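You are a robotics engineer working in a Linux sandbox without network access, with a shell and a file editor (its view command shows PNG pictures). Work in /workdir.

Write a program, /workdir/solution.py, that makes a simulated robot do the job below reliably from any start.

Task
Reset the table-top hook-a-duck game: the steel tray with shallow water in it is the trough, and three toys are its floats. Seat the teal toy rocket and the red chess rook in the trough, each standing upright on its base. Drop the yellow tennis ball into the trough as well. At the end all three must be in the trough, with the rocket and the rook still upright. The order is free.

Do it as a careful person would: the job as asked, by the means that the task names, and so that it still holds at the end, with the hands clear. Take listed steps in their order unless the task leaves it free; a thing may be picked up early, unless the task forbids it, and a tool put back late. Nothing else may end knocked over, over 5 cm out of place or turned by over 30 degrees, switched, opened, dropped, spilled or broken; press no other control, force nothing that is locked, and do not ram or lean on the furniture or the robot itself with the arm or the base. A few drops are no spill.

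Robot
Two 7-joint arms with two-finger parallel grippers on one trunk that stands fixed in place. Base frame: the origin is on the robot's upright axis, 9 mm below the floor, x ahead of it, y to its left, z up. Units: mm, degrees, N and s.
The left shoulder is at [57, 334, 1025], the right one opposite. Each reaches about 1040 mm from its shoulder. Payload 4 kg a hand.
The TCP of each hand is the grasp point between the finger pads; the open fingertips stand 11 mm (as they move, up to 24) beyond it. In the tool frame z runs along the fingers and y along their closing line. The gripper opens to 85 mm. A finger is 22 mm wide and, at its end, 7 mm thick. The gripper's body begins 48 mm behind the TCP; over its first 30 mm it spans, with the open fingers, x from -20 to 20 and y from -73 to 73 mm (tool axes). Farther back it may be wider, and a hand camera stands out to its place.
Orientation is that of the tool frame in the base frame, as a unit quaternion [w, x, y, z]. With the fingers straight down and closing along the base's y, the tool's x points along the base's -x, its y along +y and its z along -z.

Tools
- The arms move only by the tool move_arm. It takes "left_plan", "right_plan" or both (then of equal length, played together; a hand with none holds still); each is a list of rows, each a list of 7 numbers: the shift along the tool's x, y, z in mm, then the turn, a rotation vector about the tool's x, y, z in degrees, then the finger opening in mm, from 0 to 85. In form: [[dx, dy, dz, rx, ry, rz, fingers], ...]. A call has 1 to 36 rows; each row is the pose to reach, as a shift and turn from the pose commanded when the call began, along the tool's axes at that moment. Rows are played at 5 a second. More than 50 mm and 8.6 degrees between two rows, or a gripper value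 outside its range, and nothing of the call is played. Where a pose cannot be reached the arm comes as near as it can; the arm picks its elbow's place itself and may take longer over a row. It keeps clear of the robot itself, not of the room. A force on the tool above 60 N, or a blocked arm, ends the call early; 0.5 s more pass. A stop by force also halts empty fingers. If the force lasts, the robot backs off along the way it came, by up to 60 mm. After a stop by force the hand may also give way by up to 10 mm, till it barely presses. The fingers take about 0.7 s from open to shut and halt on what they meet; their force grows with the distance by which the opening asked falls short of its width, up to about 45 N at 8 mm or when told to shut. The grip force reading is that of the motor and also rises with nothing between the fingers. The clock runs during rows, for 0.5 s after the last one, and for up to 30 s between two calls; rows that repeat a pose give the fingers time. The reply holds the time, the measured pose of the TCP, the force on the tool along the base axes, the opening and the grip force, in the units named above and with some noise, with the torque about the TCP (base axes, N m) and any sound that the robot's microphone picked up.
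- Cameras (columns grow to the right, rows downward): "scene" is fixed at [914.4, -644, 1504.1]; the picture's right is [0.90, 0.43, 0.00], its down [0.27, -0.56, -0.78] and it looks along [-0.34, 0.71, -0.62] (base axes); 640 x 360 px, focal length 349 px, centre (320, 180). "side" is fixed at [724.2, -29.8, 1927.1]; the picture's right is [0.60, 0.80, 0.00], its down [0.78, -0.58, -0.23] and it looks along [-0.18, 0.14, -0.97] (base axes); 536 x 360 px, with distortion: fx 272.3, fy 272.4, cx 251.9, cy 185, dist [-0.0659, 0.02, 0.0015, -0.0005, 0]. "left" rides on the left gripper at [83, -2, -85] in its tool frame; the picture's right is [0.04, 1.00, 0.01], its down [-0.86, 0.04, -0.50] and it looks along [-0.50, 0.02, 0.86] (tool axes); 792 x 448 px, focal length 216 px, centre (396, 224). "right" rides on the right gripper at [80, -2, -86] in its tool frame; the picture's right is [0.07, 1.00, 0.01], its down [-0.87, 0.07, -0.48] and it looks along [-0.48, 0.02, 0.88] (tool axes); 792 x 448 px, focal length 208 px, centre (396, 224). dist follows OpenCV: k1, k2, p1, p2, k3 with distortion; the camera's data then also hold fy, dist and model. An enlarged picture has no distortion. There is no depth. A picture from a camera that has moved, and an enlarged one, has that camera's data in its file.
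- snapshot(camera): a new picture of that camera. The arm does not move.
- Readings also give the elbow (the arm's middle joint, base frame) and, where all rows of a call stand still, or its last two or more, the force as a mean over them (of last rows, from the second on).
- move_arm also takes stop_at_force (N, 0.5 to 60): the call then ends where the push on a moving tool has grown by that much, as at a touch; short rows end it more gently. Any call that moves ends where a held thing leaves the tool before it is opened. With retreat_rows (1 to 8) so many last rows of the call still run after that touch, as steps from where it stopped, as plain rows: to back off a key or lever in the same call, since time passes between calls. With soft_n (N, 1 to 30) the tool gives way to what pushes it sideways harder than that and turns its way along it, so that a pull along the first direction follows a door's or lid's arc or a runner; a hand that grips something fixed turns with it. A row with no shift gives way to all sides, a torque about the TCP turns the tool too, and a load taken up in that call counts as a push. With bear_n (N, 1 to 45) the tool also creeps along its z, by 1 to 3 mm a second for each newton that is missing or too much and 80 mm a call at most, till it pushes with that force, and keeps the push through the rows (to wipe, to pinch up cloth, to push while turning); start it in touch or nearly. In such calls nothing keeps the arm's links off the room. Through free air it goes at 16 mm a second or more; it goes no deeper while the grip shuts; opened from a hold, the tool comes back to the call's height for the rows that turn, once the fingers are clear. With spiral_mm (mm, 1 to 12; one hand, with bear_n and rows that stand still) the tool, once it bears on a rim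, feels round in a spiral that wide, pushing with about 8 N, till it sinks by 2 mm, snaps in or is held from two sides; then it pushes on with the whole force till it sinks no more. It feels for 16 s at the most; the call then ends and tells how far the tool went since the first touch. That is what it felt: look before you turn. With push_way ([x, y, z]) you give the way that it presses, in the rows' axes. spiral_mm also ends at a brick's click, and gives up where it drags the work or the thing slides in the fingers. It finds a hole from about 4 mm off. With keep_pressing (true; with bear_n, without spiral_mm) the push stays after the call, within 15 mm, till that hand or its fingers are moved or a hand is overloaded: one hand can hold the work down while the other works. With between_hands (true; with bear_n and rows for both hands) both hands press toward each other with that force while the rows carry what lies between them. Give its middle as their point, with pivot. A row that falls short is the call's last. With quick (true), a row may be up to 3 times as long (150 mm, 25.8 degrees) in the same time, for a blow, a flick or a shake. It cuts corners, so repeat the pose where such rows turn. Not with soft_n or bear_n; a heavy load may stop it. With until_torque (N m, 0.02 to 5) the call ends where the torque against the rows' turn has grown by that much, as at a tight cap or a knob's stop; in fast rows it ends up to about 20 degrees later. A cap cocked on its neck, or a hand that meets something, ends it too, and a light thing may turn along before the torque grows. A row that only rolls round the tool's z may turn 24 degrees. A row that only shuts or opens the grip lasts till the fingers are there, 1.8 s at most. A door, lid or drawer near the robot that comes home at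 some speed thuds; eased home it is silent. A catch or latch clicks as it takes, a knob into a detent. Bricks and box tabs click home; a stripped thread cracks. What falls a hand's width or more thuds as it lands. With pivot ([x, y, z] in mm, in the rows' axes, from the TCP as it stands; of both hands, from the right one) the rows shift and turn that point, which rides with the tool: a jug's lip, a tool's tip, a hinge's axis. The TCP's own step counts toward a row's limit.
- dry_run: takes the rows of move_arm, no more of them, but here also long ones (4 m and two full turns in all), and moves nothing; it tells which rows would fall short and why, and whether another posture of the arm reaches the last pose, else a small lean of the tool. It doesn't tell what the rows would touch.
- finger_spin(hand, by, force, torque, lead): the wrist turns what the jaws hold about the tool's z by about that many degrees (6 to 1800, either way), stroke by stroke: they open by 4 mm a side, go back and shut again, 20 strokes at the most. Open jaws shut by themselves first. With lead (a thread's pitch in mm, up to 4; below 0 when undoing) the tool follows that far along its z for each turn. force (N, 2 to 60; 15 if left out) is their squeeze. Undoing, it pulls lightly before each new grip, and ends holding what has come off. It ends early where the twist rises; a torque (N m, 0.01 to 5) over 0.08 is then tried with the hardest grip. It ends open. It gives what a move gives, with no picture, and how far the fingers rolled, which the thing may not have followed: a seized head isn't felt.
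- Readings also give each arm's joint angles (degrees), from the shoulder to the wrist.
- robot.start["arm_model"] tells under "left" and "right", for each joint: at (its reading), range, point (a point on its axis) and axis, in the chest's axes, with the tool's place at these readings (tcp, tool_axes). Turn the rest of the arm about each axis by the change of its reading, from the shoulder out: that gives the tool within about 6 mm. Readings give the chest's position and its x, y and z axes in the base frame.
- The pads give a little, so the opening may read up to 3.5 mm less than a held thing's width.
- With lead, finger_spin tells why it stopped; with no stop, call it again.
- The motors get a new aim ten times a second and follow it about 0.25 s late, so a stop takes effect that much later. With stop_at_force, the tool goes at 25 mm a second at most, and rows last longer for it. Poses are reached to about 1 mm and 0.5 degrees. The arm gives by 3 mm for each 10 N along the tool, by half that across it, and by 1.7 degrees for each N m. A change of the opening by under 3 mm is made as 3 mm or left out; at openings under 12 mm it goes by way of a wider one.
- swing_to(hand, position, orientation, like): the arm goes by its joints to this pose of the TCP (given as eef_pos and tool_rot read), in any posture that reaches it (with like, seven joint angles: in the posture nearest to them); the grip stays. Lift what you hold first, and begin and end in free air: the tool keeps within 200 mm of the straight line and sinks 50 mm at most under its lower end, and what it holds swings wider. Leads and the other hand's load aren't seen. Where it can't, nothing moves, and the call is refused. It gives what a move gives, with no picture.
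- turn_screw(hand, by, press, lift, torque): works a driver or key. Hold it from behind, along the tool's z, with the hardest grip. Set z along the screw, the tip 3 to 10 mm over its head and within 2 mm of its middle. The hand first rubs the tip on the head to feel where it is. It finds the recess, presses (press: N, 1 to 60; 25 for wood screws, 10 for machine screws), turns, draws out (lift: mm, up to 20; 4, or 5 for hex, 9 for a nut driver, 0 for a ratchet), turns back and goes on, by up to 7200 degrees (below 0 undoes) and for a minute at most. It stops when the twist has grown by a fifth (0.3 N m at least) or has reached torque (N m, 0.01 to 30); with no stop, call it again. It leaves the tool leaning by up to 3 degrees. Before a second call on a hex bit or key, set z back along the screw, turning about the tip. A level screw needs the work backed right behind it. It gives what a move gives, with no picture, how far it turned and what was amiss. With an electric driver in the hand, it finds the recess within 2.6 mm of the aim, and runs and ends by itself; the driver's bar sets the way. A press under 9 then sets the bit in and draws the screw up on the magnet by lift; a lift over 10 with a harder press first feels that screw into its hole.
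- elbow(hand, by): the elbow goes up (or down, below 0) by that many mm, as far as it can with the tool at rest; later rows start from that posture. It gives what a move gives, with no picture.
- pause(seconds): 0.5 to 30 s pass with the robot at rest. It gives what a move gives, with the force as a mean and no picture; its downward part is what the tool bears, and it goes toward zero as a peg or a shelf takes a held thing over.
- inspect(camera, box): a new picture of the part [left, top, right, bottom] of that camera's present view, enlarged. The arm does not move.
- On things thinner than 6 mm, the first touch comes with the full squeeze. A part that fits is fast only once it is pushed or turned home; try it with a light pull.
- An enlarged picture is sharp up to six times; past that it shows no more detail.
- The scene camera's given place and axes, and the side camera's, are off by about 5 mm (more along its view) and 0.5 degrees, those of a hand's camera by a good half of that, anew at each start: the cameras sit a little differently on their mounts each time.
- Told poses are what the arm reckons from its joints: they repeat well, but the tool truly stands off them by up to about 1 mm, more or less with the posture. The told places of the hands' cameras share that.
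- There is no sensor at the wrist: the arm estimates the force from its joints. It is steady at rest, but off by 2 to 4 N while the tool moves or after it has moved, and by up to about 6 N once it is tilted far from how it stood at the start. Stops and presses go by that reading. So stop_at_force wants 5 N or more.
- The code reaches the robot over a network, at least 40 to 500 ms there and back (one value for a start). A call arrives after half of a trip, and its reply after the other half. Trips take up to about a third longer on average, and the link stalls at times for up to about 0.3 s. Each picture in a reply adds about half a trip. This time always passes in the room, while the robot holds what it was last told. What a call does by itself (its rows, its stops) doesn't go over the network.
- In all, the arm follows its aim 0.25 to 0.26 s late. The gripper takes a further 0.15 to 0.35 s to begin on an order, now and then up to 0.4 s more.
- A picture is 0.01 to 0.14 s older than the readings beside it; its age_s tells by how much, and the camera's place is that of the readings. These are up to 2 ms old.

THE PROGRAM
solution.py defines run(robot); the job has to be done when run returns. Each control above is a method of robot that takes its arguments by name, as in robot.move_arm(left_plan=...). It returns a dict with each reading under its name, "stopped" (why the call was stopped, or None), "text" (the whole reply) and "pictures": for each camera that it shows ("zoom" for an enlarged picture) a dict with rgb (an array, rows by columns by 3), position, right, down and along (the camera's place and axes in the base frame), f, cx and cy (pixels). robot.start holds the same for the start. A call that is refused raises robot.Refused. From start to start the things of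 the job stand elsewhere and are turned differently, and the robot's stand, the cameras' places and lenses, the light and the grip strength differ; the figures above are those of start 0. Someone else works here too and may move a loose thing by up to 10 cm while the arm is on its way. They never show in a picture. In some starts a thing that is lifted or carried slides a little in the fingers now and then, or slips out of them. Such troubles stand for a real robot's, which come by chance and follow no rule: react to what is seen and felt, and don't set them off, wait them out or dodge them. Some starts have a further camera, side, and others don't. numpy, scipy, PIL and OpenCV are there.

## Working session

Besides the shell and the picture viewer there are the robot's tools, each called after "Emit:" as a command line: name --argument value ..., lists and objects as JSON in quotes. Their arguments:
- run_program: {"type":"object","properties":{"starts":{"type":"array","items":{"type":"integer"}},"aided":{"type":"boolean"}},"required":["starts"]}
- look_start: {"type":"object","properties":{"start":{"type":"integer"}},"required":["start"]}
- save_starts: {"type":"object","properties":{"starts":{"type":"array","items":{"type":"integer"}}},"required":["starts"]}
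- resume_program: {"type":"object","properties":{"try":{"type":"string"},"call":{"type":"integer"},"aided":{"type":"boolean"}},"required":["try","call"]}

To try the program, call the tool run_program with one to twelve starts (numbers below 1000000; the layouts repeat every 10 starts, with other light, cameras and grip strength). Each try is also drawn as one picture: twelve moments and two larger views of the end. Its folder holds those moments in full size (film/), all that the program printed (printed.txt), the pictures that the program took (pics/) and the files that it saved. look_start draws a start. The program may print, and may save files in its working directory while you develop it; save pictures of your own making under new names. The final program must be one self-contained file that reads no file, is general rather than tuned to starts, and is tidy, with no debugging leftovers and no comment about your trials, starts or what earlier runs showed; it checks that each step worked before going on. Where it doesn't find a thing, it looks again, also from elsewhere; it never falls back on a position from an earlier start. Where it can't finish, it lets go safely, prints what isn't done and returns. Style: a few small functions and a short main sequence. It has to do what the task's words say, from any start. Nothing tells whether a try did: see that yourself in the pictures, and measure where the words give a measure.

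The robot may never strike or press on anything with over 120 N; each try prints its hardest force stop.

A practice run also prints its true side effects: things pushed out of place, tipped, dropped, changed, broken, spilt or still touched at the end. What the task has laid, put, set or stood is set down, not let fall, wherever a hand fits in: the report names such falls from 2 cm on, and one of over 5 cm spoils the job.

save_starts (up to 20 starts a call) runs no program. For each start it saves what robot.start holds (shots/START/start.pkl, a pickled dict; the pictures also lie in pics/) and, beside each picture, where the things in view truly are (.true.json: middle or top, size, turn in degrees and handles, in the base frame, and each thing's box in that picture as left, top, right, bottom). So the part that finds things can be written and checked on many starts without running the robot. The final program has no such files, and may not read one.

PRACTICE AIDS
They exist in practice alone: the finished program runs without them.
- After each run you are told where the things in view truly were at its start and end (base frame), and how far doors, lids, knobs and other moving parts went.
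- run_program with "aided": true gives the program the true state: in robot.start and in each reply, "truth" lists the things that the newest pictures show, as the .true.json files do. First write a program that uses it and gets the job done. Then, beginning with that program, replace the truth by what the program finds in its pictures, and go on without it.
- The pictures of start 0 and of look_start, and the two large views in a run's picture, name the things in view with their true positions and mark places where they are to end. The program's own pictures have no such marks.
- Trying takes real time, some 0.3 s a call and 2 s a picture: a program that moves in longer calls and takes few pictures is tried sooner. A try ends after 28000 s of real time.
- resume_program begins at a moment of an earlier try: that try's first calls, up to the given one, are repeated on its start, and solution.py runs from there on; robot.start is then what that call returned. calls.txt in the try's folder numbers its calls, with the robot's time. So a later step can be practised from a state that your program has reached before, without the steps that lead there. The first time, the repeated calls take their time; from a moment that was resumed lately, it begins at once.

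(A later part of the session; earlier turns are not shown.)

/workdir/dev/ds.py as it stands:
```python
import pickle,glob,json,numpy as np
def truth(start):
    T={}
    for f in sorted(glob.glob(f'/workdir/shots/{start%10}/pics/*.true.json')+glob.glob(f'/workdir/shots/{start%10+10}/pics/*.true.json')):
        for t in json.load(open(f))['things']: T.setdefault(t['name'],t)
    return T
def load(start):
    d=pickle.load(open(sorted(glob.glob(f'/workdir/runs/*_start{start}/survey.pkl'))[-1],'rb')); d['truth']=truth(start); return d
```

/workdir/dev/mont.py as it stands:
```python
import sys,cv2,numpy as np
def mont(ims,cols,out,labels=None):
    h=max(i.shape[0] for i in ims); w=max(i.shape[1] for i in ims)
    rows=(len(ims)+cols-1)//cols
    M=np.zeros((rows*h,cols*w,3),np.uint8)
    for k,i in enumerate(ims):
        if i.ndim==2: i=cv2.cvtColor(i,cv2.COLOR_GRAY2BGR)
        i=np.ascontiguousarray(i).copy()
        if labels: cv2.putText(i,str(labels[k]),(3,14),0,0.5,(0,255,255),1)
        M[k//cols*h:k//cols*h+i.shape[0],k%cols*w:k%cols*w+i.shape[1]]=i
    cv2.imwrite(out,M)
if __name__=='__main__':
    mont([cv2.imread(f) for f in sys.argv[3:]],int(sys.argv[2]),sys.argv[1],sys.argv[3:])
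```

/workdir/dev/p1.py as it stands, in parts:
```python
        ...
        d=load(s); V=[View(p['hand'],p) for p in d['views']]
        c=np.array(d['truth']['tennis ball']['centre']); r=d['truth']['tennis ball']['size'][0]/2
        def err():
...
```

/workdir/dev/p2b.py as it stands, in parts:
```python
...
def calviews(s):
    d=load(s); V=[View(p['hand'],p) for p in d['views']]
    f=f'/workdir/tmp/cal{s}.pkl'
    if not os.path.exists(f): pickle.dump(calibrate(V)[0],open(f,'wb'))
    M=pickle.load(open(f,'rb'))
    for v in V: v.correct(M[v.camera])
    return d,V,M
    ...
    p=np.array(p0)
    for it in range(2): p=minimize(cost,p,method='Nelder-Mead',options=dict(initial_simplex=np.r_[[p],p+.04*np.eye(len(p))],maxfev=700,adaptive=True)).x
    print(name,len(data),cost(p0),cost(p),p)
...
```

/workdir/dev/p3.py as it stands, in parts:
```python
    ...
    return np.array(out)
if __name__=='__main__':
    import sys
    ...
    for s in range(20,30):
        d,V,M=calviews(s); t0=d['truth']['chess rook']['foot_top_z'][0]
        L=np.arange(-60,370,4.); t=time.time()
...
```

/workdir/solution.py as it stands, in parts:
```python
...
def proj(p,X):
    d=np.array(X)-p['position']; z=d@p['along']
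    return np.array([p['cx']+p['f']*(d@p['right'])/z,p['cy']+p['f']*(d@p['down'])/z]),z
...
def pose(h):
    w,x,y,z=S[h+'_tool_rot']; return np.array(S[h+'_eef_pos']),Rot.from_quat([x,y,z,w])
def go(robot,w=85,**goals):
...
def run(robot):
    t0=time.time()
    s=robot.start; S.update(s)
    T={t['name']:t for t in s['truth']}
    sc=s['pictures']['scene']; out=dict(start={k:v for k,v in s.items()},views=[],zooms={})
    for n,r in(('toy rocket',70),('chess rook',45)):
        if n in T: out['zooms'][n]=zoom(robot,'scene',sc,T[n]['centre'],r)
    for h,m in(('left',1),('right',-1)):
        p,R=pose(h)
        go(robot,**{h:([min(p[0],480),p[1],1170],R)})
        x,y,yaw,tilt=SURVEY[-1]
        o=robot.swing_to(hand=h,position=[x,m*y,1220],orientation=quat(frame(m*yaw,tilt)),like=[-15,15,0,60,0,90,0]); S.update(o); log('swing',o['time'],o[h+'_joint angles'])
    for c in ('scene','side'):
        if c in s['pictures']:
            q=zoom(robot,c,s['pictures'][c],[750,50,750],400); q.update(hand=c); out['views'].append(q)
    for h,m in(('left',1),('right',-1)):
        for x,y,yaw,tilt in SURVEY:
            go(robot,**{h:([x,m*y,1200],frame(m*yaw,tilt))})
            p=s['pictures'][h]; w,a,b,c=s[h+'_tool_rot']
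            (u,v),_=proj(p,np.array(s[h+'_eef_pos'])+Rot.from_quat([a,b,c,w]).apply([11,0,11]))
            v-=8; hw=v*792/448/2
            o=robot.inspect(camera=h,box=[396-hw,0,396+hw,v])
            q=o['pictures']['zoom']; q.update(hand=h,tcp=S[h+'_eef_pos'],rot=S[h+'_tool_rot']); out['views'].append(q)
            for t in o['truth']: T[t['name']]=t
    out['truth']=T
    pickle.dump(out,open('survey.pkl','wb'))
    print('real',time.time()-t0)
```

View /workdir/tmp/a.png

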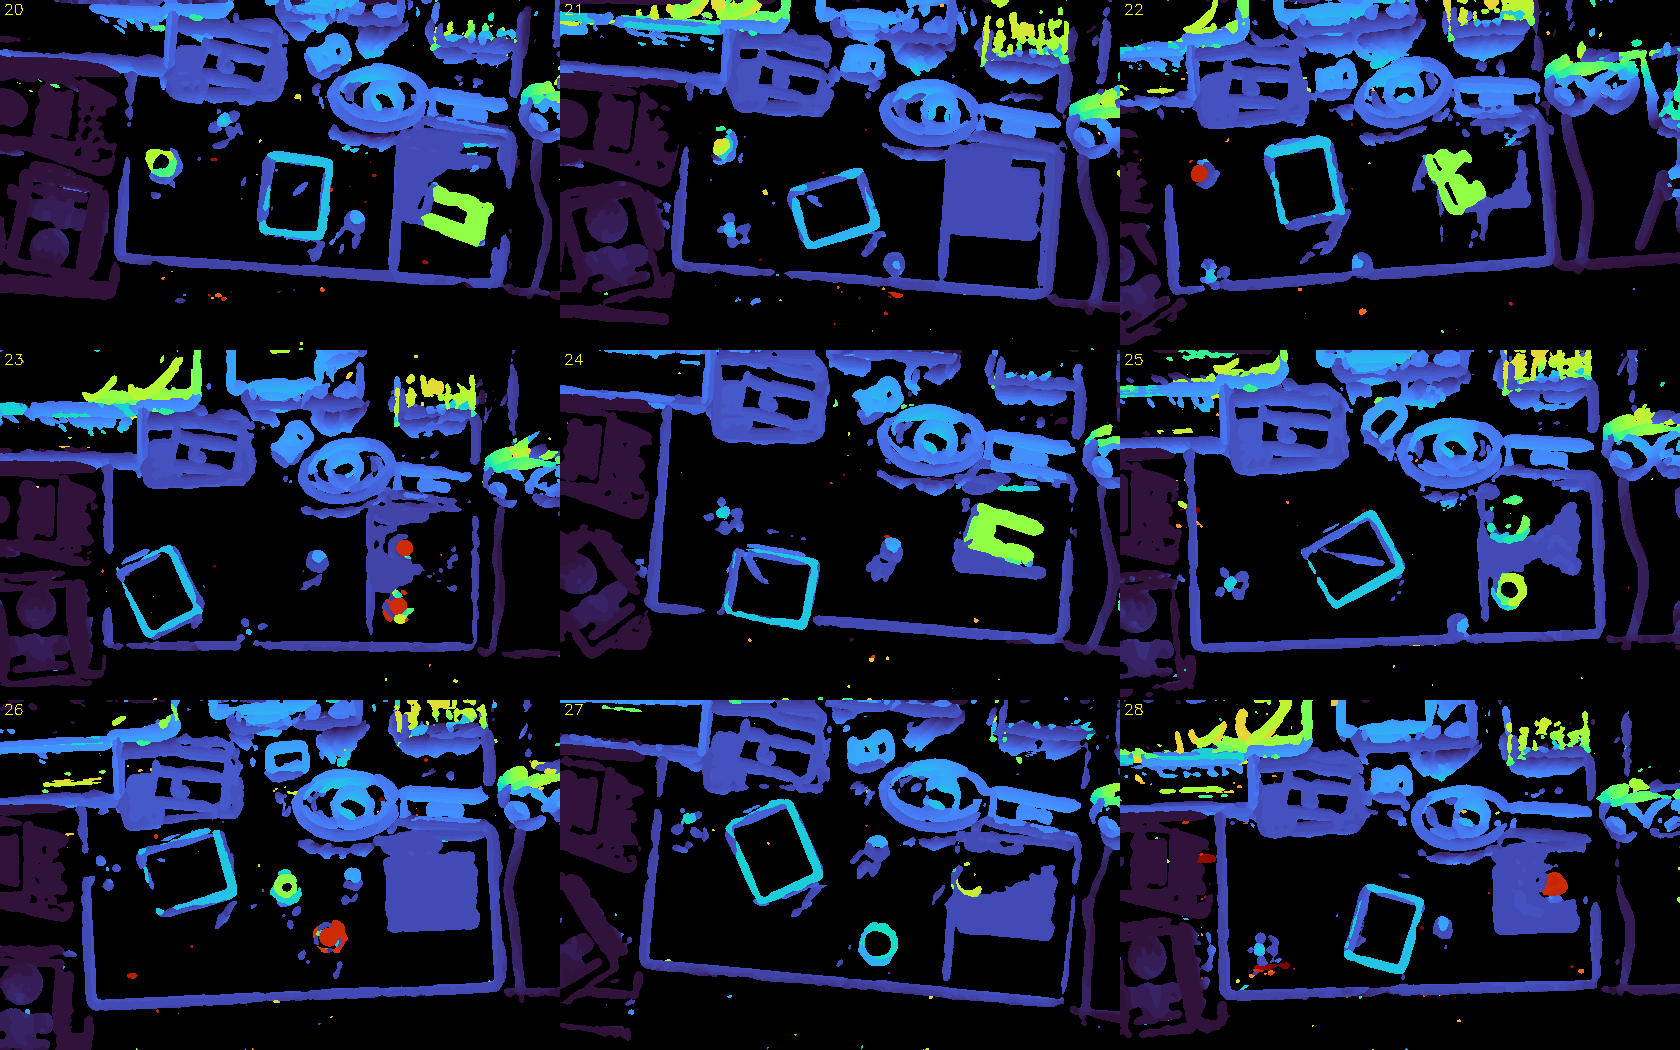

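```bash
cd /workdir/dev
cat > a_see.py <<'E'
"""Reset the hook-a-duck game: stand the rook and the rocket in the trough, then add the ball.

The hand cameras survey the table. The pictures give the cameras' mounting errors, a map of
the clutter, the trough and the toys. Each toy is then moved along a clear path, with a fresh
look before it is gripped, before it is lowered and after it is let go. Units: mm and degrees.
"""
import itertools
from dataclasses import dataclass, replace
from functools import cached_property

import cv2
import numpy as np
from scipy import ndimage
from scipy.optimize import least_squares, minimize
from scipy.spatial.transform import Rotation

SIDES = {"left": 1, "right": -1}
UP = np.array([0.0, 0.0, 1.0])
MAP_CORNER, MAP_CELL, MAP_SHAPE = np.array([400.0, -520.0]), 2.0, (350, 560)


# ---------------------------------------------------------------- shapes

def turn(axes, angles):
    return Rotation.from_euler(axes, angles, degrees=True).as_matrix()


def rings(*profile):
    """Points on circles round the z axis, one circle for each (radius, height)."""
    a = np.linspace(0, 2 * np.pi, 16, endpoint=False)
    return np.concatenate([np.c_[r * np.cos(a), r * np.sin(a), np.full(16, z)] for r, z in profile])


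@dataclass(frozen=True, eq=False)
class Kind:
    """What a toy looks like. Parts and spheres are in units of its radius and its height."""
    name: str
    hue: float
    hue_range: float
    saturation: float
    radius: float
    height: float
    parts: list        # convex pieces, about the toy's middle
    spheres: list      # (radius, height) of spheres that stand in for it when planning
    grip_at: float     # height on its axis where the pads take it
    grip_width: float
    grip_depth: float  # mm from the TCP toward the fingertips


FIN = np.array([(r, t, z) for r, z in ((.36, -.46), (1, -.5), (.91, -.26), (.44, -.08)) for t in (-.05, .05)])
ROOK = Kind("rook", 1, 17, .42, 16.5, 56,
            [rings((1, -.5), (1, -.4)), rings((.72, -.4), (.45, .21)), rings((.79, .21), (.79, .45), (.68, .5))],
            [(1, -.35), (.7, 0), (.85, .3)], .3, 1.6, 9)
ROCKET = Kind("rocket", 182, 20, .27, 28, 94,
              [rings((.4, -.41), (.5, -.1), (.49, .11), (.32, .32), (.08, .5))]
              + [FIN @ turn("z", a) for a in (0, 90, 180, 270)],
              [(1, -.38), (.52, -.05), (.52, .12), (.36, .3), (.2, .44)], .04, 1.0, 13)
BALL = Kind("ball", 70, 20, .5, 32.5, 65,
            [rings(*[(np.cos(a), np.sin(a) / 2) for a in np.linspace(-1.4, 1.4, 9)])], [(1, 0)], 0, 2.0, 3)
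KINDS = (ROOK, ROCKET, BALL)


@dataclass
class Toy:
    kind: Kind
    middle: np.ndarray
    axes: np.ndarray
    radius: float
    height: float
    match: float = 0.0

    @property
    def lean(self):
        return np.degrees(np.arccos(np.clip(self.axes[2, 2], -1, 1)))

    @property
    def bottom(self):
        return np.concatenate(self.parts())[:, 2].min()

    def parts(self):
        return [self.middle + (p * [self.radius, self.radius, self.height]) @ self.axes.T for p in self.kind.parts]

    def spheres(self):
        radii, heights = np.transpose(self.kind.spheres)
        return self.middle + np.outer(heights * self.height, self.axes[:, 2]), radii * self.radius


@dataclass
class Trough:
    rim: np.ndarray    # middle of the rim
    yaw: float
    half: np.ndarray   # half length and half width
    match: float = 0.0

    def local(self, points):
        return (points - self.rim) @ turn("z", self.yaw)

    def outline(self):
        """Points along the four straight sides of the rim, and the sides' directions."""
        t, one = np.linspace(-.82, .82, 24), np.ones(24)
        sides = np.array([np.c_[t, one], np.c_[t, -one], np.c_[one, t], np.c_[-one, t]]) * self.half
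        axes = turn("z", self.yaw).T
        return self.rim + sides @ axes[:2], axes[[0, 0, 1, 1], None]

    def distance(self, points):
        """Distance to the walls."""
        local = self.local(points)
        out = abs(local[..., :2]) - self.half
        flat = np.linalg.norm(np.maximum(out, 0), axis=-1) - np.minimum(out.max(-1), 0)
        return np.hypot(flat, np.maximum(local[..., 2], 0)) - 2

    def holds(self, toy):
        local = self.local(toy.middle)
        return bool(np.all(abs(local[:2]) < self.half) and local[2] < 0)


# ---------------------------------------------------------------- pictures

def blur(image, sigma):
    return cv2.GaussianBlur(image, (0, 0), sigma)


class View:
    """A picture with its camera's pose."""

    def __init__(self, camera, picture):
        self.camera, self.rgb, self.f = camera, picture["rgb"], picture["f"]
        self.size = np.array(self.rgb.shape[1::-1])
        self.centre = np.array([picture["cx"], picture["cy"]]) - 0.5
        self.told = np.array(picture["position"]), np.array([picture[k] for k in ("right", "down", "along")])
        self.place, self.axes = self.told

    def correct(self, mount):
        """Apply a mounting error: a shift and a turn in the camera's own axes."""
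        place, axes = self.told
        self.place, self.axes = place + mount[:3] @ axes, turn("xyz", mount[3:]) @ axes

    def project(self, points):
        local = (points - self.place) @ self.axes.T
        return self.centre + self.f * local[..., :2] / np.maximum(local[..., 2:], 1.0)

    def sees(self, points):
        pixels = self.project(points)
        return np.all((pixels > 0) & (pixels < self.size - 1), axis=-1)

    def rays(self, pixels):
        rays = np.c_[(pixels - self.centre) / self.f, np.ones(len(pixels))] @ self.axes
        return rays / np.linalg.norm(rays, axis=1, keepdims=True)

    def resample(self, image, corner, column_step, row_step, shape, border=cv2.BORDER_CONSTANT):
        """The image as it falls on a flat grid in the room."""
        lens = np.array([[self.f, 0, self.centre[0]], [0, self.f, self.centre[1]], [0, 0, 1]])
        to_pixels = lens @ self.axes @ np.c_[column_step, row_step, corner - self.place]
        return cv2.warpPerspective(image, to_pixels, shape[::-1], borderMode=border,
                                   flags=cv2.INTER_LINEAR | cv2.WARP_INVERSE_MAP)

    def on_level(self, image, z, coarse=1, border=cv2.BORDER_CONSTANT):
        cell, shape = MAP_CELL * coarse, tuple(n // coarse for n in MAP_SHAPE)
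        return self.resample(image, np.r_[MAP_CORNER, z], [0, cell, 0], [cell, 0, 0], shape, border)

    @cached_property
    def frame(self):
        return np.pad(np.ones(self.size[::-1] - 12, np.float32), 6)

    @cached_property
    def grey(self):
        return blur(np.sqrt(self.rgb.mean(2, dtype=np.float32)), 0.8)

    @cached_property
    def hsv(self):
        """Hue, saturation and value, with the colour cast taken out."""
        pixels = self.rgb[::4, ::4].reshape(-1, 3) + 1.0
        top = pixels.max(1)
        greys = np.r_[pixels[(np.ptp(pixels, axis=1) < .3 * top) & (top > 60) & (top < 250)], [[1, 1, 1]]]
        cast = np.median(greys / greys.mean(1, keepdims=True), axis=0)
        return cv2.cvtColor(blur(np.float32(self.rgb / cast / 255), 0.6), cv2.COLOR_RGB2HSV)

    def mask(self, kind):
        hue, saturation, value = cv2.split(self.hsv)
        near = abs((hue - kind.hue + 180) % 360 - 180) < kind.hue_range
        return np.float32(near & (saturation > kind.saturation) & (saturation * value > .05))


def ray_gaps(a, b, pixels_a, pixels_b):
    """By how many milliradians the rays through matching pixels miss each other."""
    base = (b.place - a.place) / np.linalg.norm(b.place - a.place)
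    rays = b.rays(pixels_b)
    across_a, across_b = np.cross(base, a.rays(pixels_a)), np.cross(base, rays)
    return 1000 * (across_a * rays).sum(1) / np.sqrt((across_a ** 2 + across_b ** 2).sum(1))


def matching_pixels(views):
    sift = cv2.SIFT_create(1200)
    found = [(v, *sift.detectAndCompute(cv2.cvtColor(v.rgb, cv2.COLOR_RGB2GRAY), None)) for v in views]
    for (a, spots_a, looks_a), (b, spots_b, looks_b) in itertools.combinations([f for f in found if len(f[1]) > 8], 2):
        pairs = [(spots_a[m.queryIdx].pt, spots_b[m.trainIdx].pt)
                 for m, other in cv2.BFMatcher().knnMatch(looks_a, looks_b, k=2) if m.distance < .72 * other.distance]
        if len(pairs) >= 8 and np.linalg.norm(a.place - b.place) > 30:
            pixels_a, pixels_b = np.swapaxes(pairs, 0, 1) - 0.25
            likely = abs(ray_gaps(a, b, pixels_a, pixels_b)) < 40
            yield a, b, pixels_a[likely], pixels_b[likely]


def mounting_errors(views):
    """For each camera, the small shift and turn that makes all the pictures agree."""
    pairs, cameras = list(matching_pixels(views)), sorted({v.camera for v in views})
    usual = np.outer([1 if c in SIDES else 1.8 for c in cameras], [3, 3, 5, .3, .3, .3])

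    def misfit(x):
        for view in views:
            view.correct((x.reshape(-1, 6) * usual)[cameras.index(view.camera)])
        return np.concatenate([ray_gaps(*pair) for pair in pairs] + [np.repeat(.3 * x, 100)])

    x = np.zeros(usual.size)
    for tolerance in (5, 1):
        x = least_squares(misfit, x, loss="cauchy", f_scale=tolerance, max_nfev=15).x
    misfit(x)
    return dict(zip(cameras, x.reshape(-1, 6) * usual))


def climb(score, steps, tries):
    """Offsets near zero at which the score is highest, and that score."""
    n = len(steps)
    best = minimize(lambda x: -score(x * steps), np.zeros(n), method="Nelder-Mead",
                    options={"initial_simplex": np.eye(n + 1, n), "maxfev": tries, "xatol": .03, "fatol": 1e-3})
    return best.x * steps, -best.fun


# ---------------------------------------------------------------- clutter

def agreement(views, z):
    """For each map cell, how well the pictures' detail agrees at this height."""
    total, squares, count = np.zeros((3, *MAP_SHAPE), np.float32)
    for view in views:
        flat, seen = view.on_level(view.grey, z, border=cv2.BORDER_REPLICATE), view.on_level(view.frame, z)
        detail = blur(flat, 0.8) - blur(flat, 2)
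        detail *= seen / np.sqrt(blur(detail ** 2, 2.5) + .03 ** 2)
        total += detail
        squares += detail ** 2
        count += seen
    return blur((total ** 2 - squares) / (count * (count - 1) + 14), 2.5)


def height_map(views, table):
    """Height above the table of what stands in each map cell; NaN where nothing shows."""
    levels = np.arange(-60, 380, 4.0)
    scores = np.array([agreement(views, table + level) for level in levels])
    best = scores.max(0)
    patches, count = ndimage.label((scores > .17) & (scores > .6 * best))
    weight = np.bincount(patches.ravel(), np.maximum(scores - .2, 0).ravel(), count + 1)
    solid = (patches > 0) & (weight > 12)[patches]
    top = len(levels) - 1 - solid[::-1].argmax(0)
    near_top = np.arange(len(levels))[:, None, None] >= top - 3
    return np.where(solid.any(0), levels[(scores * (solid & near_top)).argmax(0)], np.nan)


# ---------------------------------------------------------------- finding the trough

def edge_field(image, faint):
    """Edge directions as complex numbers of doubled angle, so that contrast has no sign."""
    slope = cv2.Sobel(image, cv2.CV_32F, 1, 0) + 1j * cv2.Sobel(image, cv2.CV_32F, 0, 1)
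    power = abs(slope) ** 2
    return slope ** 2 / (power + blur(power, 3) + faint ** 2)


def trough_guesses(views, levels, halves):
    """The likeliest level rectangles of these heights and sizes."""
    fields = []
    for z in levels:
        seen = [v.on_level(v.frame, z) for v in views]
        edges = [edge_field(v.on_level(v.grey, z, border=cv2.BORDER_REPLICATE), .8) for v in views]
        fields.append(sum(e * s for e, s in zip(edges, seen)) / (sum(seen) + 1))
    fields = np.array(fields)
    level = abs(fields).argmax(0)
    field = np.take_along_axis(fields, level[None], 0)[0]
    guesses = []
    for yaw, half in itertools.product(range(0, 180, 4), halves):
        cells = np.round(Trough(np.zeros(3), yaw, half).outline()[0][..., :2] / MAP_CELL).astype(int)
        along = blur(np.float32((field * np.exp(2j * np.radians(yaw))).real), 1)
        score = 0
        for side, sign in zip(cells, (1, 1, -1, -1)):
            kernel = np.zeros((131, 131), np.float32)
            kernel[tuple((side + 65).T)] = sign / len(side)
            score += np.sqrt(np.maximum(cv2.filter2D(along, -1, kernel, borderType=cv2.BORDER_CONSTANT), 0))
        at = np.array(np.unravel_index(score.argmax(), score.shape))
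        under = ndimage.map_coordinates(level, (cells.reshape(-1, 2) + at).T, order=0)
        guesses.append(Trough(np.r_[MAP_CORNER + at * MAP_CELL, levels[int(np.median(under))]], yaw, half, score.max()))
    return sorted(guesses, key=lambda g: -g.match)[:4]


def fit_trough(views, guess, resize):
    """Shift the rim till it lies on edges in all the pictures."""
    fields = []
    for view in views:
        shrink = min(1, np.linalg.norm(guess.rim - view.place) / view.f / 1.2)
        small = cv2.resize(view.grey, None, fx=shrink, fy=shrink, interpolation=cv2.INTER_AREA)
        if view.sees(guess.rim):
            fields.append((view, shrink, ndimage.gaussian_filter(edge_field(small, .8), 1)))

    def moved(x):
        x = np.r_[x, 0, 0, 0]
        return Trough(guess.rim + x[[0, 1, 3]], guess.yaw + x[2], guess.half + x[4:6])

    def score(x):
        points, ways = moved(x).outline()
        sides = np.zeros(4)
        for view, shrink, field in fields:
            pixels = view.project(points)
            way = (view.project(points + ways) - pixels) @ [1, 1j]
            edge = ndimage.map_coordinates(field, np.moveaxis((pixels[..., ::-1] + .5) * shrink - .5, -1, 0), order=1)
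            sides -= (edge * np.conj(way / abs(way)) ** 2).real.mean(1) / len(fields)
        return np.sqrt(np.maximum(sides, 0)).mean() ** 2

    x, match = climb(score, np.full(6 if resize else 3, 2.0), 400)
    return replace(moved(x), match=match)


def find_trough(views, table, known=None):
    if known:
        guesses = trough_guesses(views, [known.rim[2]], [known.half])
    else:
        halves = np.outer(np.arange(68, 90, 3), [1, .81])
        guesses = trough_guesses(views, table + np.arange(54, 90, 3), halves)
    return max((fit_trough(views, guess, not known) for guess in guesses), key=lambda t: t.match)


# ---------------------------------------------------------------- finding the toys

def colour_lumps(views, kind, low, high):
    """Middles of the toy-sized lumps of space that most pictures show in the toy's colour."""
    masks, levels, cell = [v.mask(kind) for v in views], np.arange(low, high, 4.0), 2 * MAP_CELL
    share = np.stack([sum(v.on_level(m, z, 2) for v, m in zip(views, masks))
                      / (sum(v.on_level(v.frame, z, 2) for v in views) + 1) for z in levels], axis=-1)
    core = kind.radius * kind.grip_width / cell / 4
    lump = ndimage.gaussian_filter(share ** 3, core) - ndimage.gaussian_filter(share ** 3, 2.5 * core)
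    peaks = np.argwhere((lump == ndimage.maximum_filter(lump, 11)) & (lump > max(.03, .3 * lump.max())))
    return [np.r_[MAP_CORNER, low] + peak * cell for peak in sorted(peaks, key=lambda p: -lump[tuple(p)])[:4]]


class Outlines:
    """Cut-outs of a toy's colour round one place, to compare with its outline in some pose."""
    SIZE = 96

    def __init__(self, views, toy):
        self.cuts = []
        step = (toy.height + 50) / self.SIZE
        for view in views:
            way = toy.middle - view.place
            across = np.linalg.svd(way[None])[2][1:] * step
            corner = toy.middle - across.sum(0) * self.SIZE / 2
            mask, seen = (view.resample(image, corner, *across, (self.SIZE, self.SIZE))
                          for image in (view.mask(toy.kind), view.frame))
            if view.sees(toy.middle):
                self.cuts.append((view.place, np.linalg.inv(np.c_[across.T, corner - view.place]), mask * seen, seen))

    def overlaps(self, toy):
        parts, overlaps = toy.parts(), []
        for place, to_cut, mask, seen in self.cuts:
            drawn = np.zeros((3 * self.SIZE, 3 * self.SIZE), np.uint8)
            for part in parts:
                p = (part - place) @ to_cut.T
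                cv2.fillConvexPoly(drawn, cv2.convexHull(np.int32(48 * p[:, :2] / p[:, 2:] + 16)), 255, shift=4)
            drawn = cv2.resize(drawn, mask.shape, interpolation=cv2.INTER_AREA) * seen / 255
            overlaps.append(np.minimum(drawn, mask).sum() / (np.maximum(drawn, mask).sum() + 1))
        return np.array(overlaps)

    def fit(self, toy, tilt=False, resize=False, tries=250):
        """The pose near the toy's that fits best. Its match is that of the better half of the pictures."""
        solid = toy.kind is not BALL
        steps = np.array([4, 4, 4, 20 * (toy.kind is ROCKET), *[10 * (tilt and solid)] * 2, .06 * resize,
                          .06 * (resize and solid)])

        def moved(x):
            full = np.zeros(8)
            full[steps > 0] = x
            wider, taller = 1 + np.clip([full[6], full[6] + full[7]], -.2, .2)
            return Toy(toy.kind, toy.middle + full[:3], toy.axes @ turn("zxy", full[3:6]),
                       toy.radius * wider, toy.height * taller)

        if len(self.cuts) < 2:
            return replace(toy, match=0.0)
        best = moved(climb(lambda x: np.mean(self.overlaps(moved(x)) ** 2), steps[steps > 0], tries)[0])
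        return replace(best, match=np.sort(self.overlaps(best))[-max(2, len(self.cuts) // 2):].mean())


def fit_any_pose(views, toy, resize):
    """Fit the toy near its place, whether it stands or lies."""
    outlines = Outlines(views, toy)
    poses = [turn("z", 0), turn("z", 45)]
    if toy.kind is not BALL:
        poses += [turn("x", 180)] + [turn("zyz", [45, 95, heading]) for heading in range(0, 360, 45)]
    rough = sorted((outlines.fit(replace(toy, axes=axes), tries=40) for axes in poses), key=lambda t: -t.match)
    return max((outlines.fit(t, t.lean > 1, resize, 400) for t in rough[:3]), key=lambda t: t.match)


def find_toy(views, kind, low, high, known=None):
    size = (known.radius, known.height) if known else (kind.radius, kind.height)
    fits = [fit_any_pose(views, Toy(kind, middle, np.eye(3), *size), not known)
            for middle in colour_lumps(views, kind, low, high)]
    return max((t for t in fits if t.match > .0), key=lambda t: t.match, default=None), fits
E
cat > t_see.py <<'E'
import sys,time,pickle,os
from a_see import *
from ds import *
from mont import mont
np.set_printoptions(precision=1,suppress=True,linewidth=200)
def calviews(s):
    d=load(s); V=[View(p['hand'],p) for p in d['views']]
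    f=f'/workdir/tmp/cal{s}.pkl'
    if not os.path.exists(f): pickle.dump(mounting_errors(V),open(f,'wb'))
    M=pickle.load(open(f,'rb'))
    for v in V: v.correct(M[v.camera])
    return d,V,M
if __name__=='__main__':
  for s in range(20,30):
    d,V,M=calviews(s); T=d['truth']; tab=T['chess rook']['foot_top_z'][0]
    t=time.time(); tr=find_trough(V,tab); g=T['steel wash tank']
    e=lambda tr:(tr.rim-[*g['centre'][:2],g['foot_top_z'][1]],round((tr.yaw-g['yaw']+90)%180-90,1),round(tr.match,2))
    t1=time.time()-t; few=[V[0],V[3],V[11]]
    print(s,'tray',*e(tr),2*tr.half-g['size'][:2],round(t1),'few',*e(find_trough(few,tab,tr)),'off',round(fit_trough(few,replace(tr,rim=tr.rim+[25,15,0]),False).match,2))
    for k,n in((BALL,'tennis ball'),(ROOK,'chess rook'),(ROCKET,'toy rocket')):
        t=time.time(); b,f=find_toy(V,k,tab-10,tab+120); g=T[n]
        print('   ',k.name,b.middle-g['centre'],np.array([2*b.radius-g['size'][0],b.height-g['size'][2],b.bottom-tab]),round(b.lean),[round(float(x.match),2) for x in f],round(time.time()-t))
E
python3 t_see.py
```

```text
20 tray [-0.5 -1.2 -0.3] 0.1 0.45 [-4.9 -4.3] 10 few [-0.  -1.  -0.3] -0.2 0.5 off 0.3
    ball [-0.5 -0.   0.6] [3.4 3.4 3.9] 0 [0.86] 1
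    rook [ 0.6 -1.   0.7] [-2.5 -1.4  1.4] 0 [0.94, 0.78, 0.61, 0.61] 3
    rocket [-0.3 -0.3 -1.7] [-2.2 -0.8 -1.3] 0 [0.7, 0.53, 0.63, 0.66] 5
21 tray [-0.7 -1.5 -3.4] 0.2 0.48 [-5.4 -5.7] 10 few [-0.7 -1.1 -3.4] -0.0 0.49 off 0.29
    ball [-1.1 -1.6 -0.5] [5.1 5.1 1.9] 0 [0.82] 1
    rook [-0.9 -0.9 -1.8] [-4.   0.3 -1. ] 0 [0.94, 0.61, 0.72, 0.71] 4
    rocket [-0.2 -1.  -3.2] [-5.8 -4.2 -0.7] 0 [0.89, 0.46, 0.67, 0.47] 6
22 tray [ 1.  -0.4 -1. ] -0.0 0.46 [-4.9 -4.3] 12 few [ 0.9 -0.3 -1. ] 0.0 0.53 off 0.23
    ball [ 1.5 -0.3  0.5] [5.6 5.6 2.2] 0 [0.83] 1
    rook [ 1.6 -0.3 -1.1] [-3.4 -2.  -0.1] 0 [0.94, 0.94, 0.68, 0.48] 4
    rocket [-0.4 -0.1 -1.9] [-4.6 -4.1 -0.3] 0 [0.48, 0.59, 0.5, 0.47] 5
23 tray [ 1.5 -0.  -3. ] -0.4 0.45 [-4.1 -4.7] 10 few [ 1.5  0.1 -3. ] -0.6 0.52 off 0.17
    ball [ 2.3 -0.1 -2.5] [-3.1 -3.1  2.5] 0 [0.85] 1
    rook [ 1.9  0.4 -3.1] [-3.1 -1.6 -2.2] 0 [0.93, 0.93, 0.69, 0.69] 5
    rocket [ 0.9  0.2 -3.7] [-5.4 -7.  -0.2] 0 [0.52, 0.43, 0.87, 0.41] 4
24 tray [-1.1 -0.7 -2. ] -0.2 0.43 [-5.  -5.3] 10 few [-0.1 -0.7 -2. ] -0.1 0.44 off 0.12
    ball [-1.3 -0.1  2. ] [4.2 4.2 4.4] 0 [0.89] 1
    rook [-1.1  0.2  0.8] [-2.8 -1.3  1. ] 0 [0.95, 0.95, 0.81, 0.69] 4
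    rocket [-1.1 -0.6 -2.1] [-3.4 -3.3  0.1] 0 [0.92, 0.39, 0.61, 0.63] 5
25 tray [ 0.9  0.7 -0.9] -0.0 0.46 [-4.8 -4.3] 12 few [ 0.5  0.6 -0.9] -0.1 0.49 off 0.31
    ball [ 2.1  1.6 -0.9] [-2.7 -2.7  5.4] 0 [0.85] 1
    rook [0.8 0.5 0.2] [-2.9 -1.   1.2] 0 [0.94, 0.94, 0.61] 3
    rocket [-0.2  1.7 -1.2] [-4.  -3.1  1.3] 0 [0.48, 0.89, 0.41, 0.65] 4
26 tray [-1.5  0.1  0.2] -0.3 0.45 [-5.2 -4.7] 10 few [-1.7  0.   0.2] -0.3 0.49 off 0.23
    ball [-2.2  0.6  2.3] [3.5 3.5 5. ] 0 [0.85] 1
    rook [-1.5  0.7  0.4] [-3.  -0.6  1.2] 0 [0.62, 0.93, 0.61] 3
    rocket [-2.5  0.2  0.3] [-3.  -1.1  1.3] 0 [0.38, 0.92, 0.55, 0.92] 5
27 tray [-1.4 -0.4 -2.5] -0.3 0.47 [-4.8 -5. ] 10 few [-1.7 -0.2 -2.5] -0.2 0.48 off 0.23
    ball [-1.1  0.5 -1.7] [-3.9 -3.9  4.7] 0 [0.87] 1
    rook [-1.   0.2 -1.3] [-2.3 -0.9 -0.8] 0 [0.93, 0.93, 0.69, 0.76] 4
    rocket [-1.4  0.1 -3. ] [-3.3 -2.2 -2. ] 0 [0.51, 0.92, 0.92, 0.59] 4
28 tray [ 0.2 -2.2 -2. ] -0.3 0.48 [-5.4 -5.1] 9 few [ 0.1 -2.  -2. ] -0.3 0.46 off 0.13
    ball [-2.3 -1.8 -2.7] [1.3 1.3 1.6] 0 [0.81] 1
    rook [ 0.  -1.9 -1. ] [-3.7 -0.8 -0.6] 0 [0.93, 0.74, 0.68] 4
    rocket [-0.4 -2.  -2.4] [-6.8 -4.7 -0.1] 0 [0.89, 0.54, 0.43, 0.67] 4
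29 tray [ 0.7 -0.4 -3. ] -0.3 0.44 [-4.6 -3.6] 8 few [ 1.1 -0.1 -3. ] 0.1 0.48 off 0.18
    ball [-1.6  0.3  0.7] [4.5 4.5 2.9] 0 [0.87] 1
    rook [-0.3  0.1  0.2] [-3.  -1.6  1. ] 0 [0.93, 0.71] 2
    rocket [-0.1 -0.4 -1.8] [-6.8 -7.2  1.8] 0 [0.57, 0.89, 0.49, 0.41] 4
```

```bash
cd /workdir/dev; cat > t2.py <<'E'
from t_see import *
ims=[]
for s,k,n in((21,BALL,'tennis ball'),(28,BALL,'tennis ball'),(20,ROCKET,'toy rocket'),(22,ROCKET,'toy rocket')):
    d,V,M=calviews(s); g=d['truth'][n]
    toy=Toy(k,np.array(g['centre']),turn('z',g['yaw']),g['size'][0]/2,g['size'][2])
    O=Outlines(V,toy); print(s,(O.overlaps(toy)*100).round())
    r=[np.uint8(c[2]*200+c[3]*50) for c in O.cuts][:14]; ims+=r+[np.zeros((96,96),np.uint8)]*(14-len(r))
mont(ims,14,'../tmp/a.png')
E
python3 t2.py
```

```text
21 [81. 82. 77. 76. 76. 73. 76. 71. 73. 76. 78. 72. 71. 74.]
28 [77. 77. 78. 75. 74. 75. 74. 77. 81. 77. 77. 79. 80. 75. 77.]
20 [73. 35. 43. 35. 37. 89. 31. 33. 60. 43. 43.]
22 [37. 43. 64. 24. 29. 41. 54. 24. 38.]
```

View /workdir/tmp/a.png

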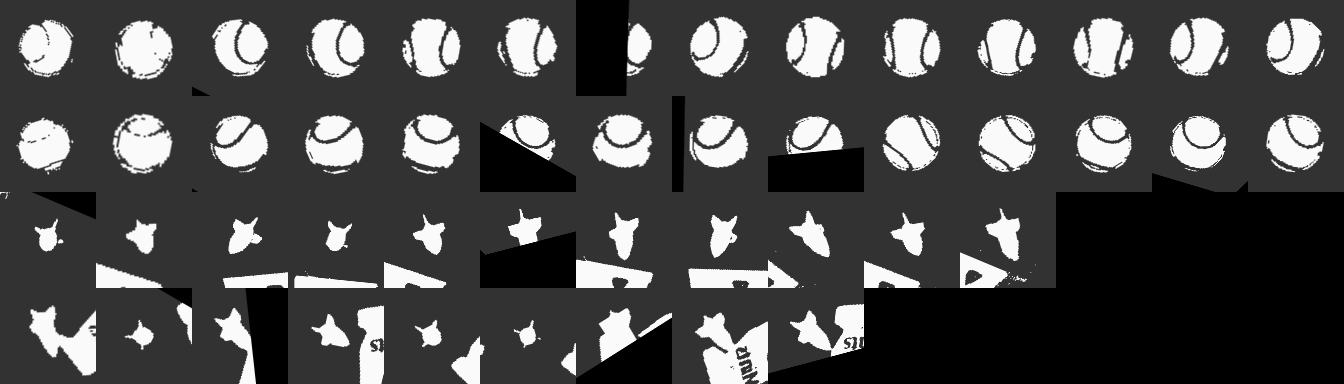

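```bash
cd /workdir/dev; python3 - <<'E'
s=open('a_see.py').read()
s=s.replace('''            if view.sees(toy.middle):
                self.cuts.append((view.place, np.linalg.inv(np.c_[across.T, corner - view.place]), mask * seen, seen))
''','''            seam = cv2.getStructuringElement(cv2.MORPH_ELLIPSE, (9, 9) if toy.kind is BALL else (3, 3))
            mask = cv2.morphologyEx(mask, cv2.MORPH_CLOSE, seam) * seen
            patches = ndimage.label(mask > .3)[0]
            mask *= np.isin(patches, patches[36:60, 36:60]) & (patches > 0)
            if view.sees(toy.middle):
                self.cuts.append((view.place, np.linalg.inv(np.c_[across.T, corner - view.place]), mask, seen))
''').replace('Kind("ball", 70, 20, .5,','Kind("ball", 70, 20, .42,')
open('a_see.py','w').write(s)
s=open('t_see.py').read()
s=s.replace("t=time.time(); tr=find_trough","#").replace("    t1=time","    #").replace("    print(s,'tray'","    print(s)#")
open('t_see2.py','w').write(s)
E
python3 t_see2.py | grep -v rook | paste - - - | sed 's/  */ /g'
```

```text
20	 ball [-0.5 -0. 0.7] [3.2 3.2 4.1] 0 [0.96] 1	 rocket [-0.2 -0.3 -1.5] [-2.8 -1. -1. ] 0 [0.93, 0.52, 0.63, 0.66] 5
21	 ball [-1.1 -1.5 -0.2] [5.2 5.2 2.2] 0 [0.95] 1	 rocket [-0.1 -1.1 -3.5] [-6.2 -5.1 -0.5] 0 [0.9, 0.46, 0.67, 0.47] 5
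22	 ball [ 1.7 -0.3 0.4] [5.5 5.5 2.2] 0 [0.95] 1	 rocket [ 0.2 -0.5 -1.4] [-5.8 -4.2 0.2] 0 [0.55, 0.84, 0.86, 0.49] 5
23	 ball [ 1.5 -0.2 -0. ] [3. 3. 2.] 0 [0.95] 1	 rocket [ 0.9 0.5 -3.9] [-5.8 -7.2 -0.3] 0 [0.53, 0.44, 0.88, 0.4] 3
24	 ball [-1.2 -0.2 2.4] [4.3 4.3 4.8] 0 [0.96] 1	 rocket [-1. -0.5 -2.2] [-3.4 -3.8 0.2] 0 [0.92, 0.39, 0.64, 0.64] 4
25	 ball [1.3 1.2 1.2] [2.8 2.8 4.9] 0 [0.95] 1	 rocket [-0.2 1.6 -1.6] [-4. -4.2 1.5] 0 [0.49, 0.92, 0.42, 0.72] 3
26	 ball [-2.3 0.4 2.5] [3.8 3.8 5.1] 0 [0.95] 1	 rocket [-2.4 0.1 0. ] [-3.5 -1.5 1.3] 0 [0.4, 0.91, 0.55, 0.92] 5
27	 ball [-1.8 0.4 0.1] [1. 1. 4.1] 0 [0.93] 1	 rocket [-1.3 0.3 -3.4] [-3.2 -2.5 -2.2] 0 [0.52, 0.92, 0.92, 0.61] 4
28	 ball [-1.4 -2.2 -0.3] [4.2 4.2 2.6] 0 [0.96] 1	 rocket [-0.3 -2. -2.8] [-6.5 -6.6 0.5] 0 [0.9, 0.54, 0.44, 0.69] 4
29	 ball [-1.3 0.3 0.9] [4.9 4.9 2.9] 0 [0.95] 1	 rocket [-0.2 -0.4 -1. ] [-8.2 -4.9 1.5] 0 [0.57, 0.88, 0.49, 0.41] 4
```

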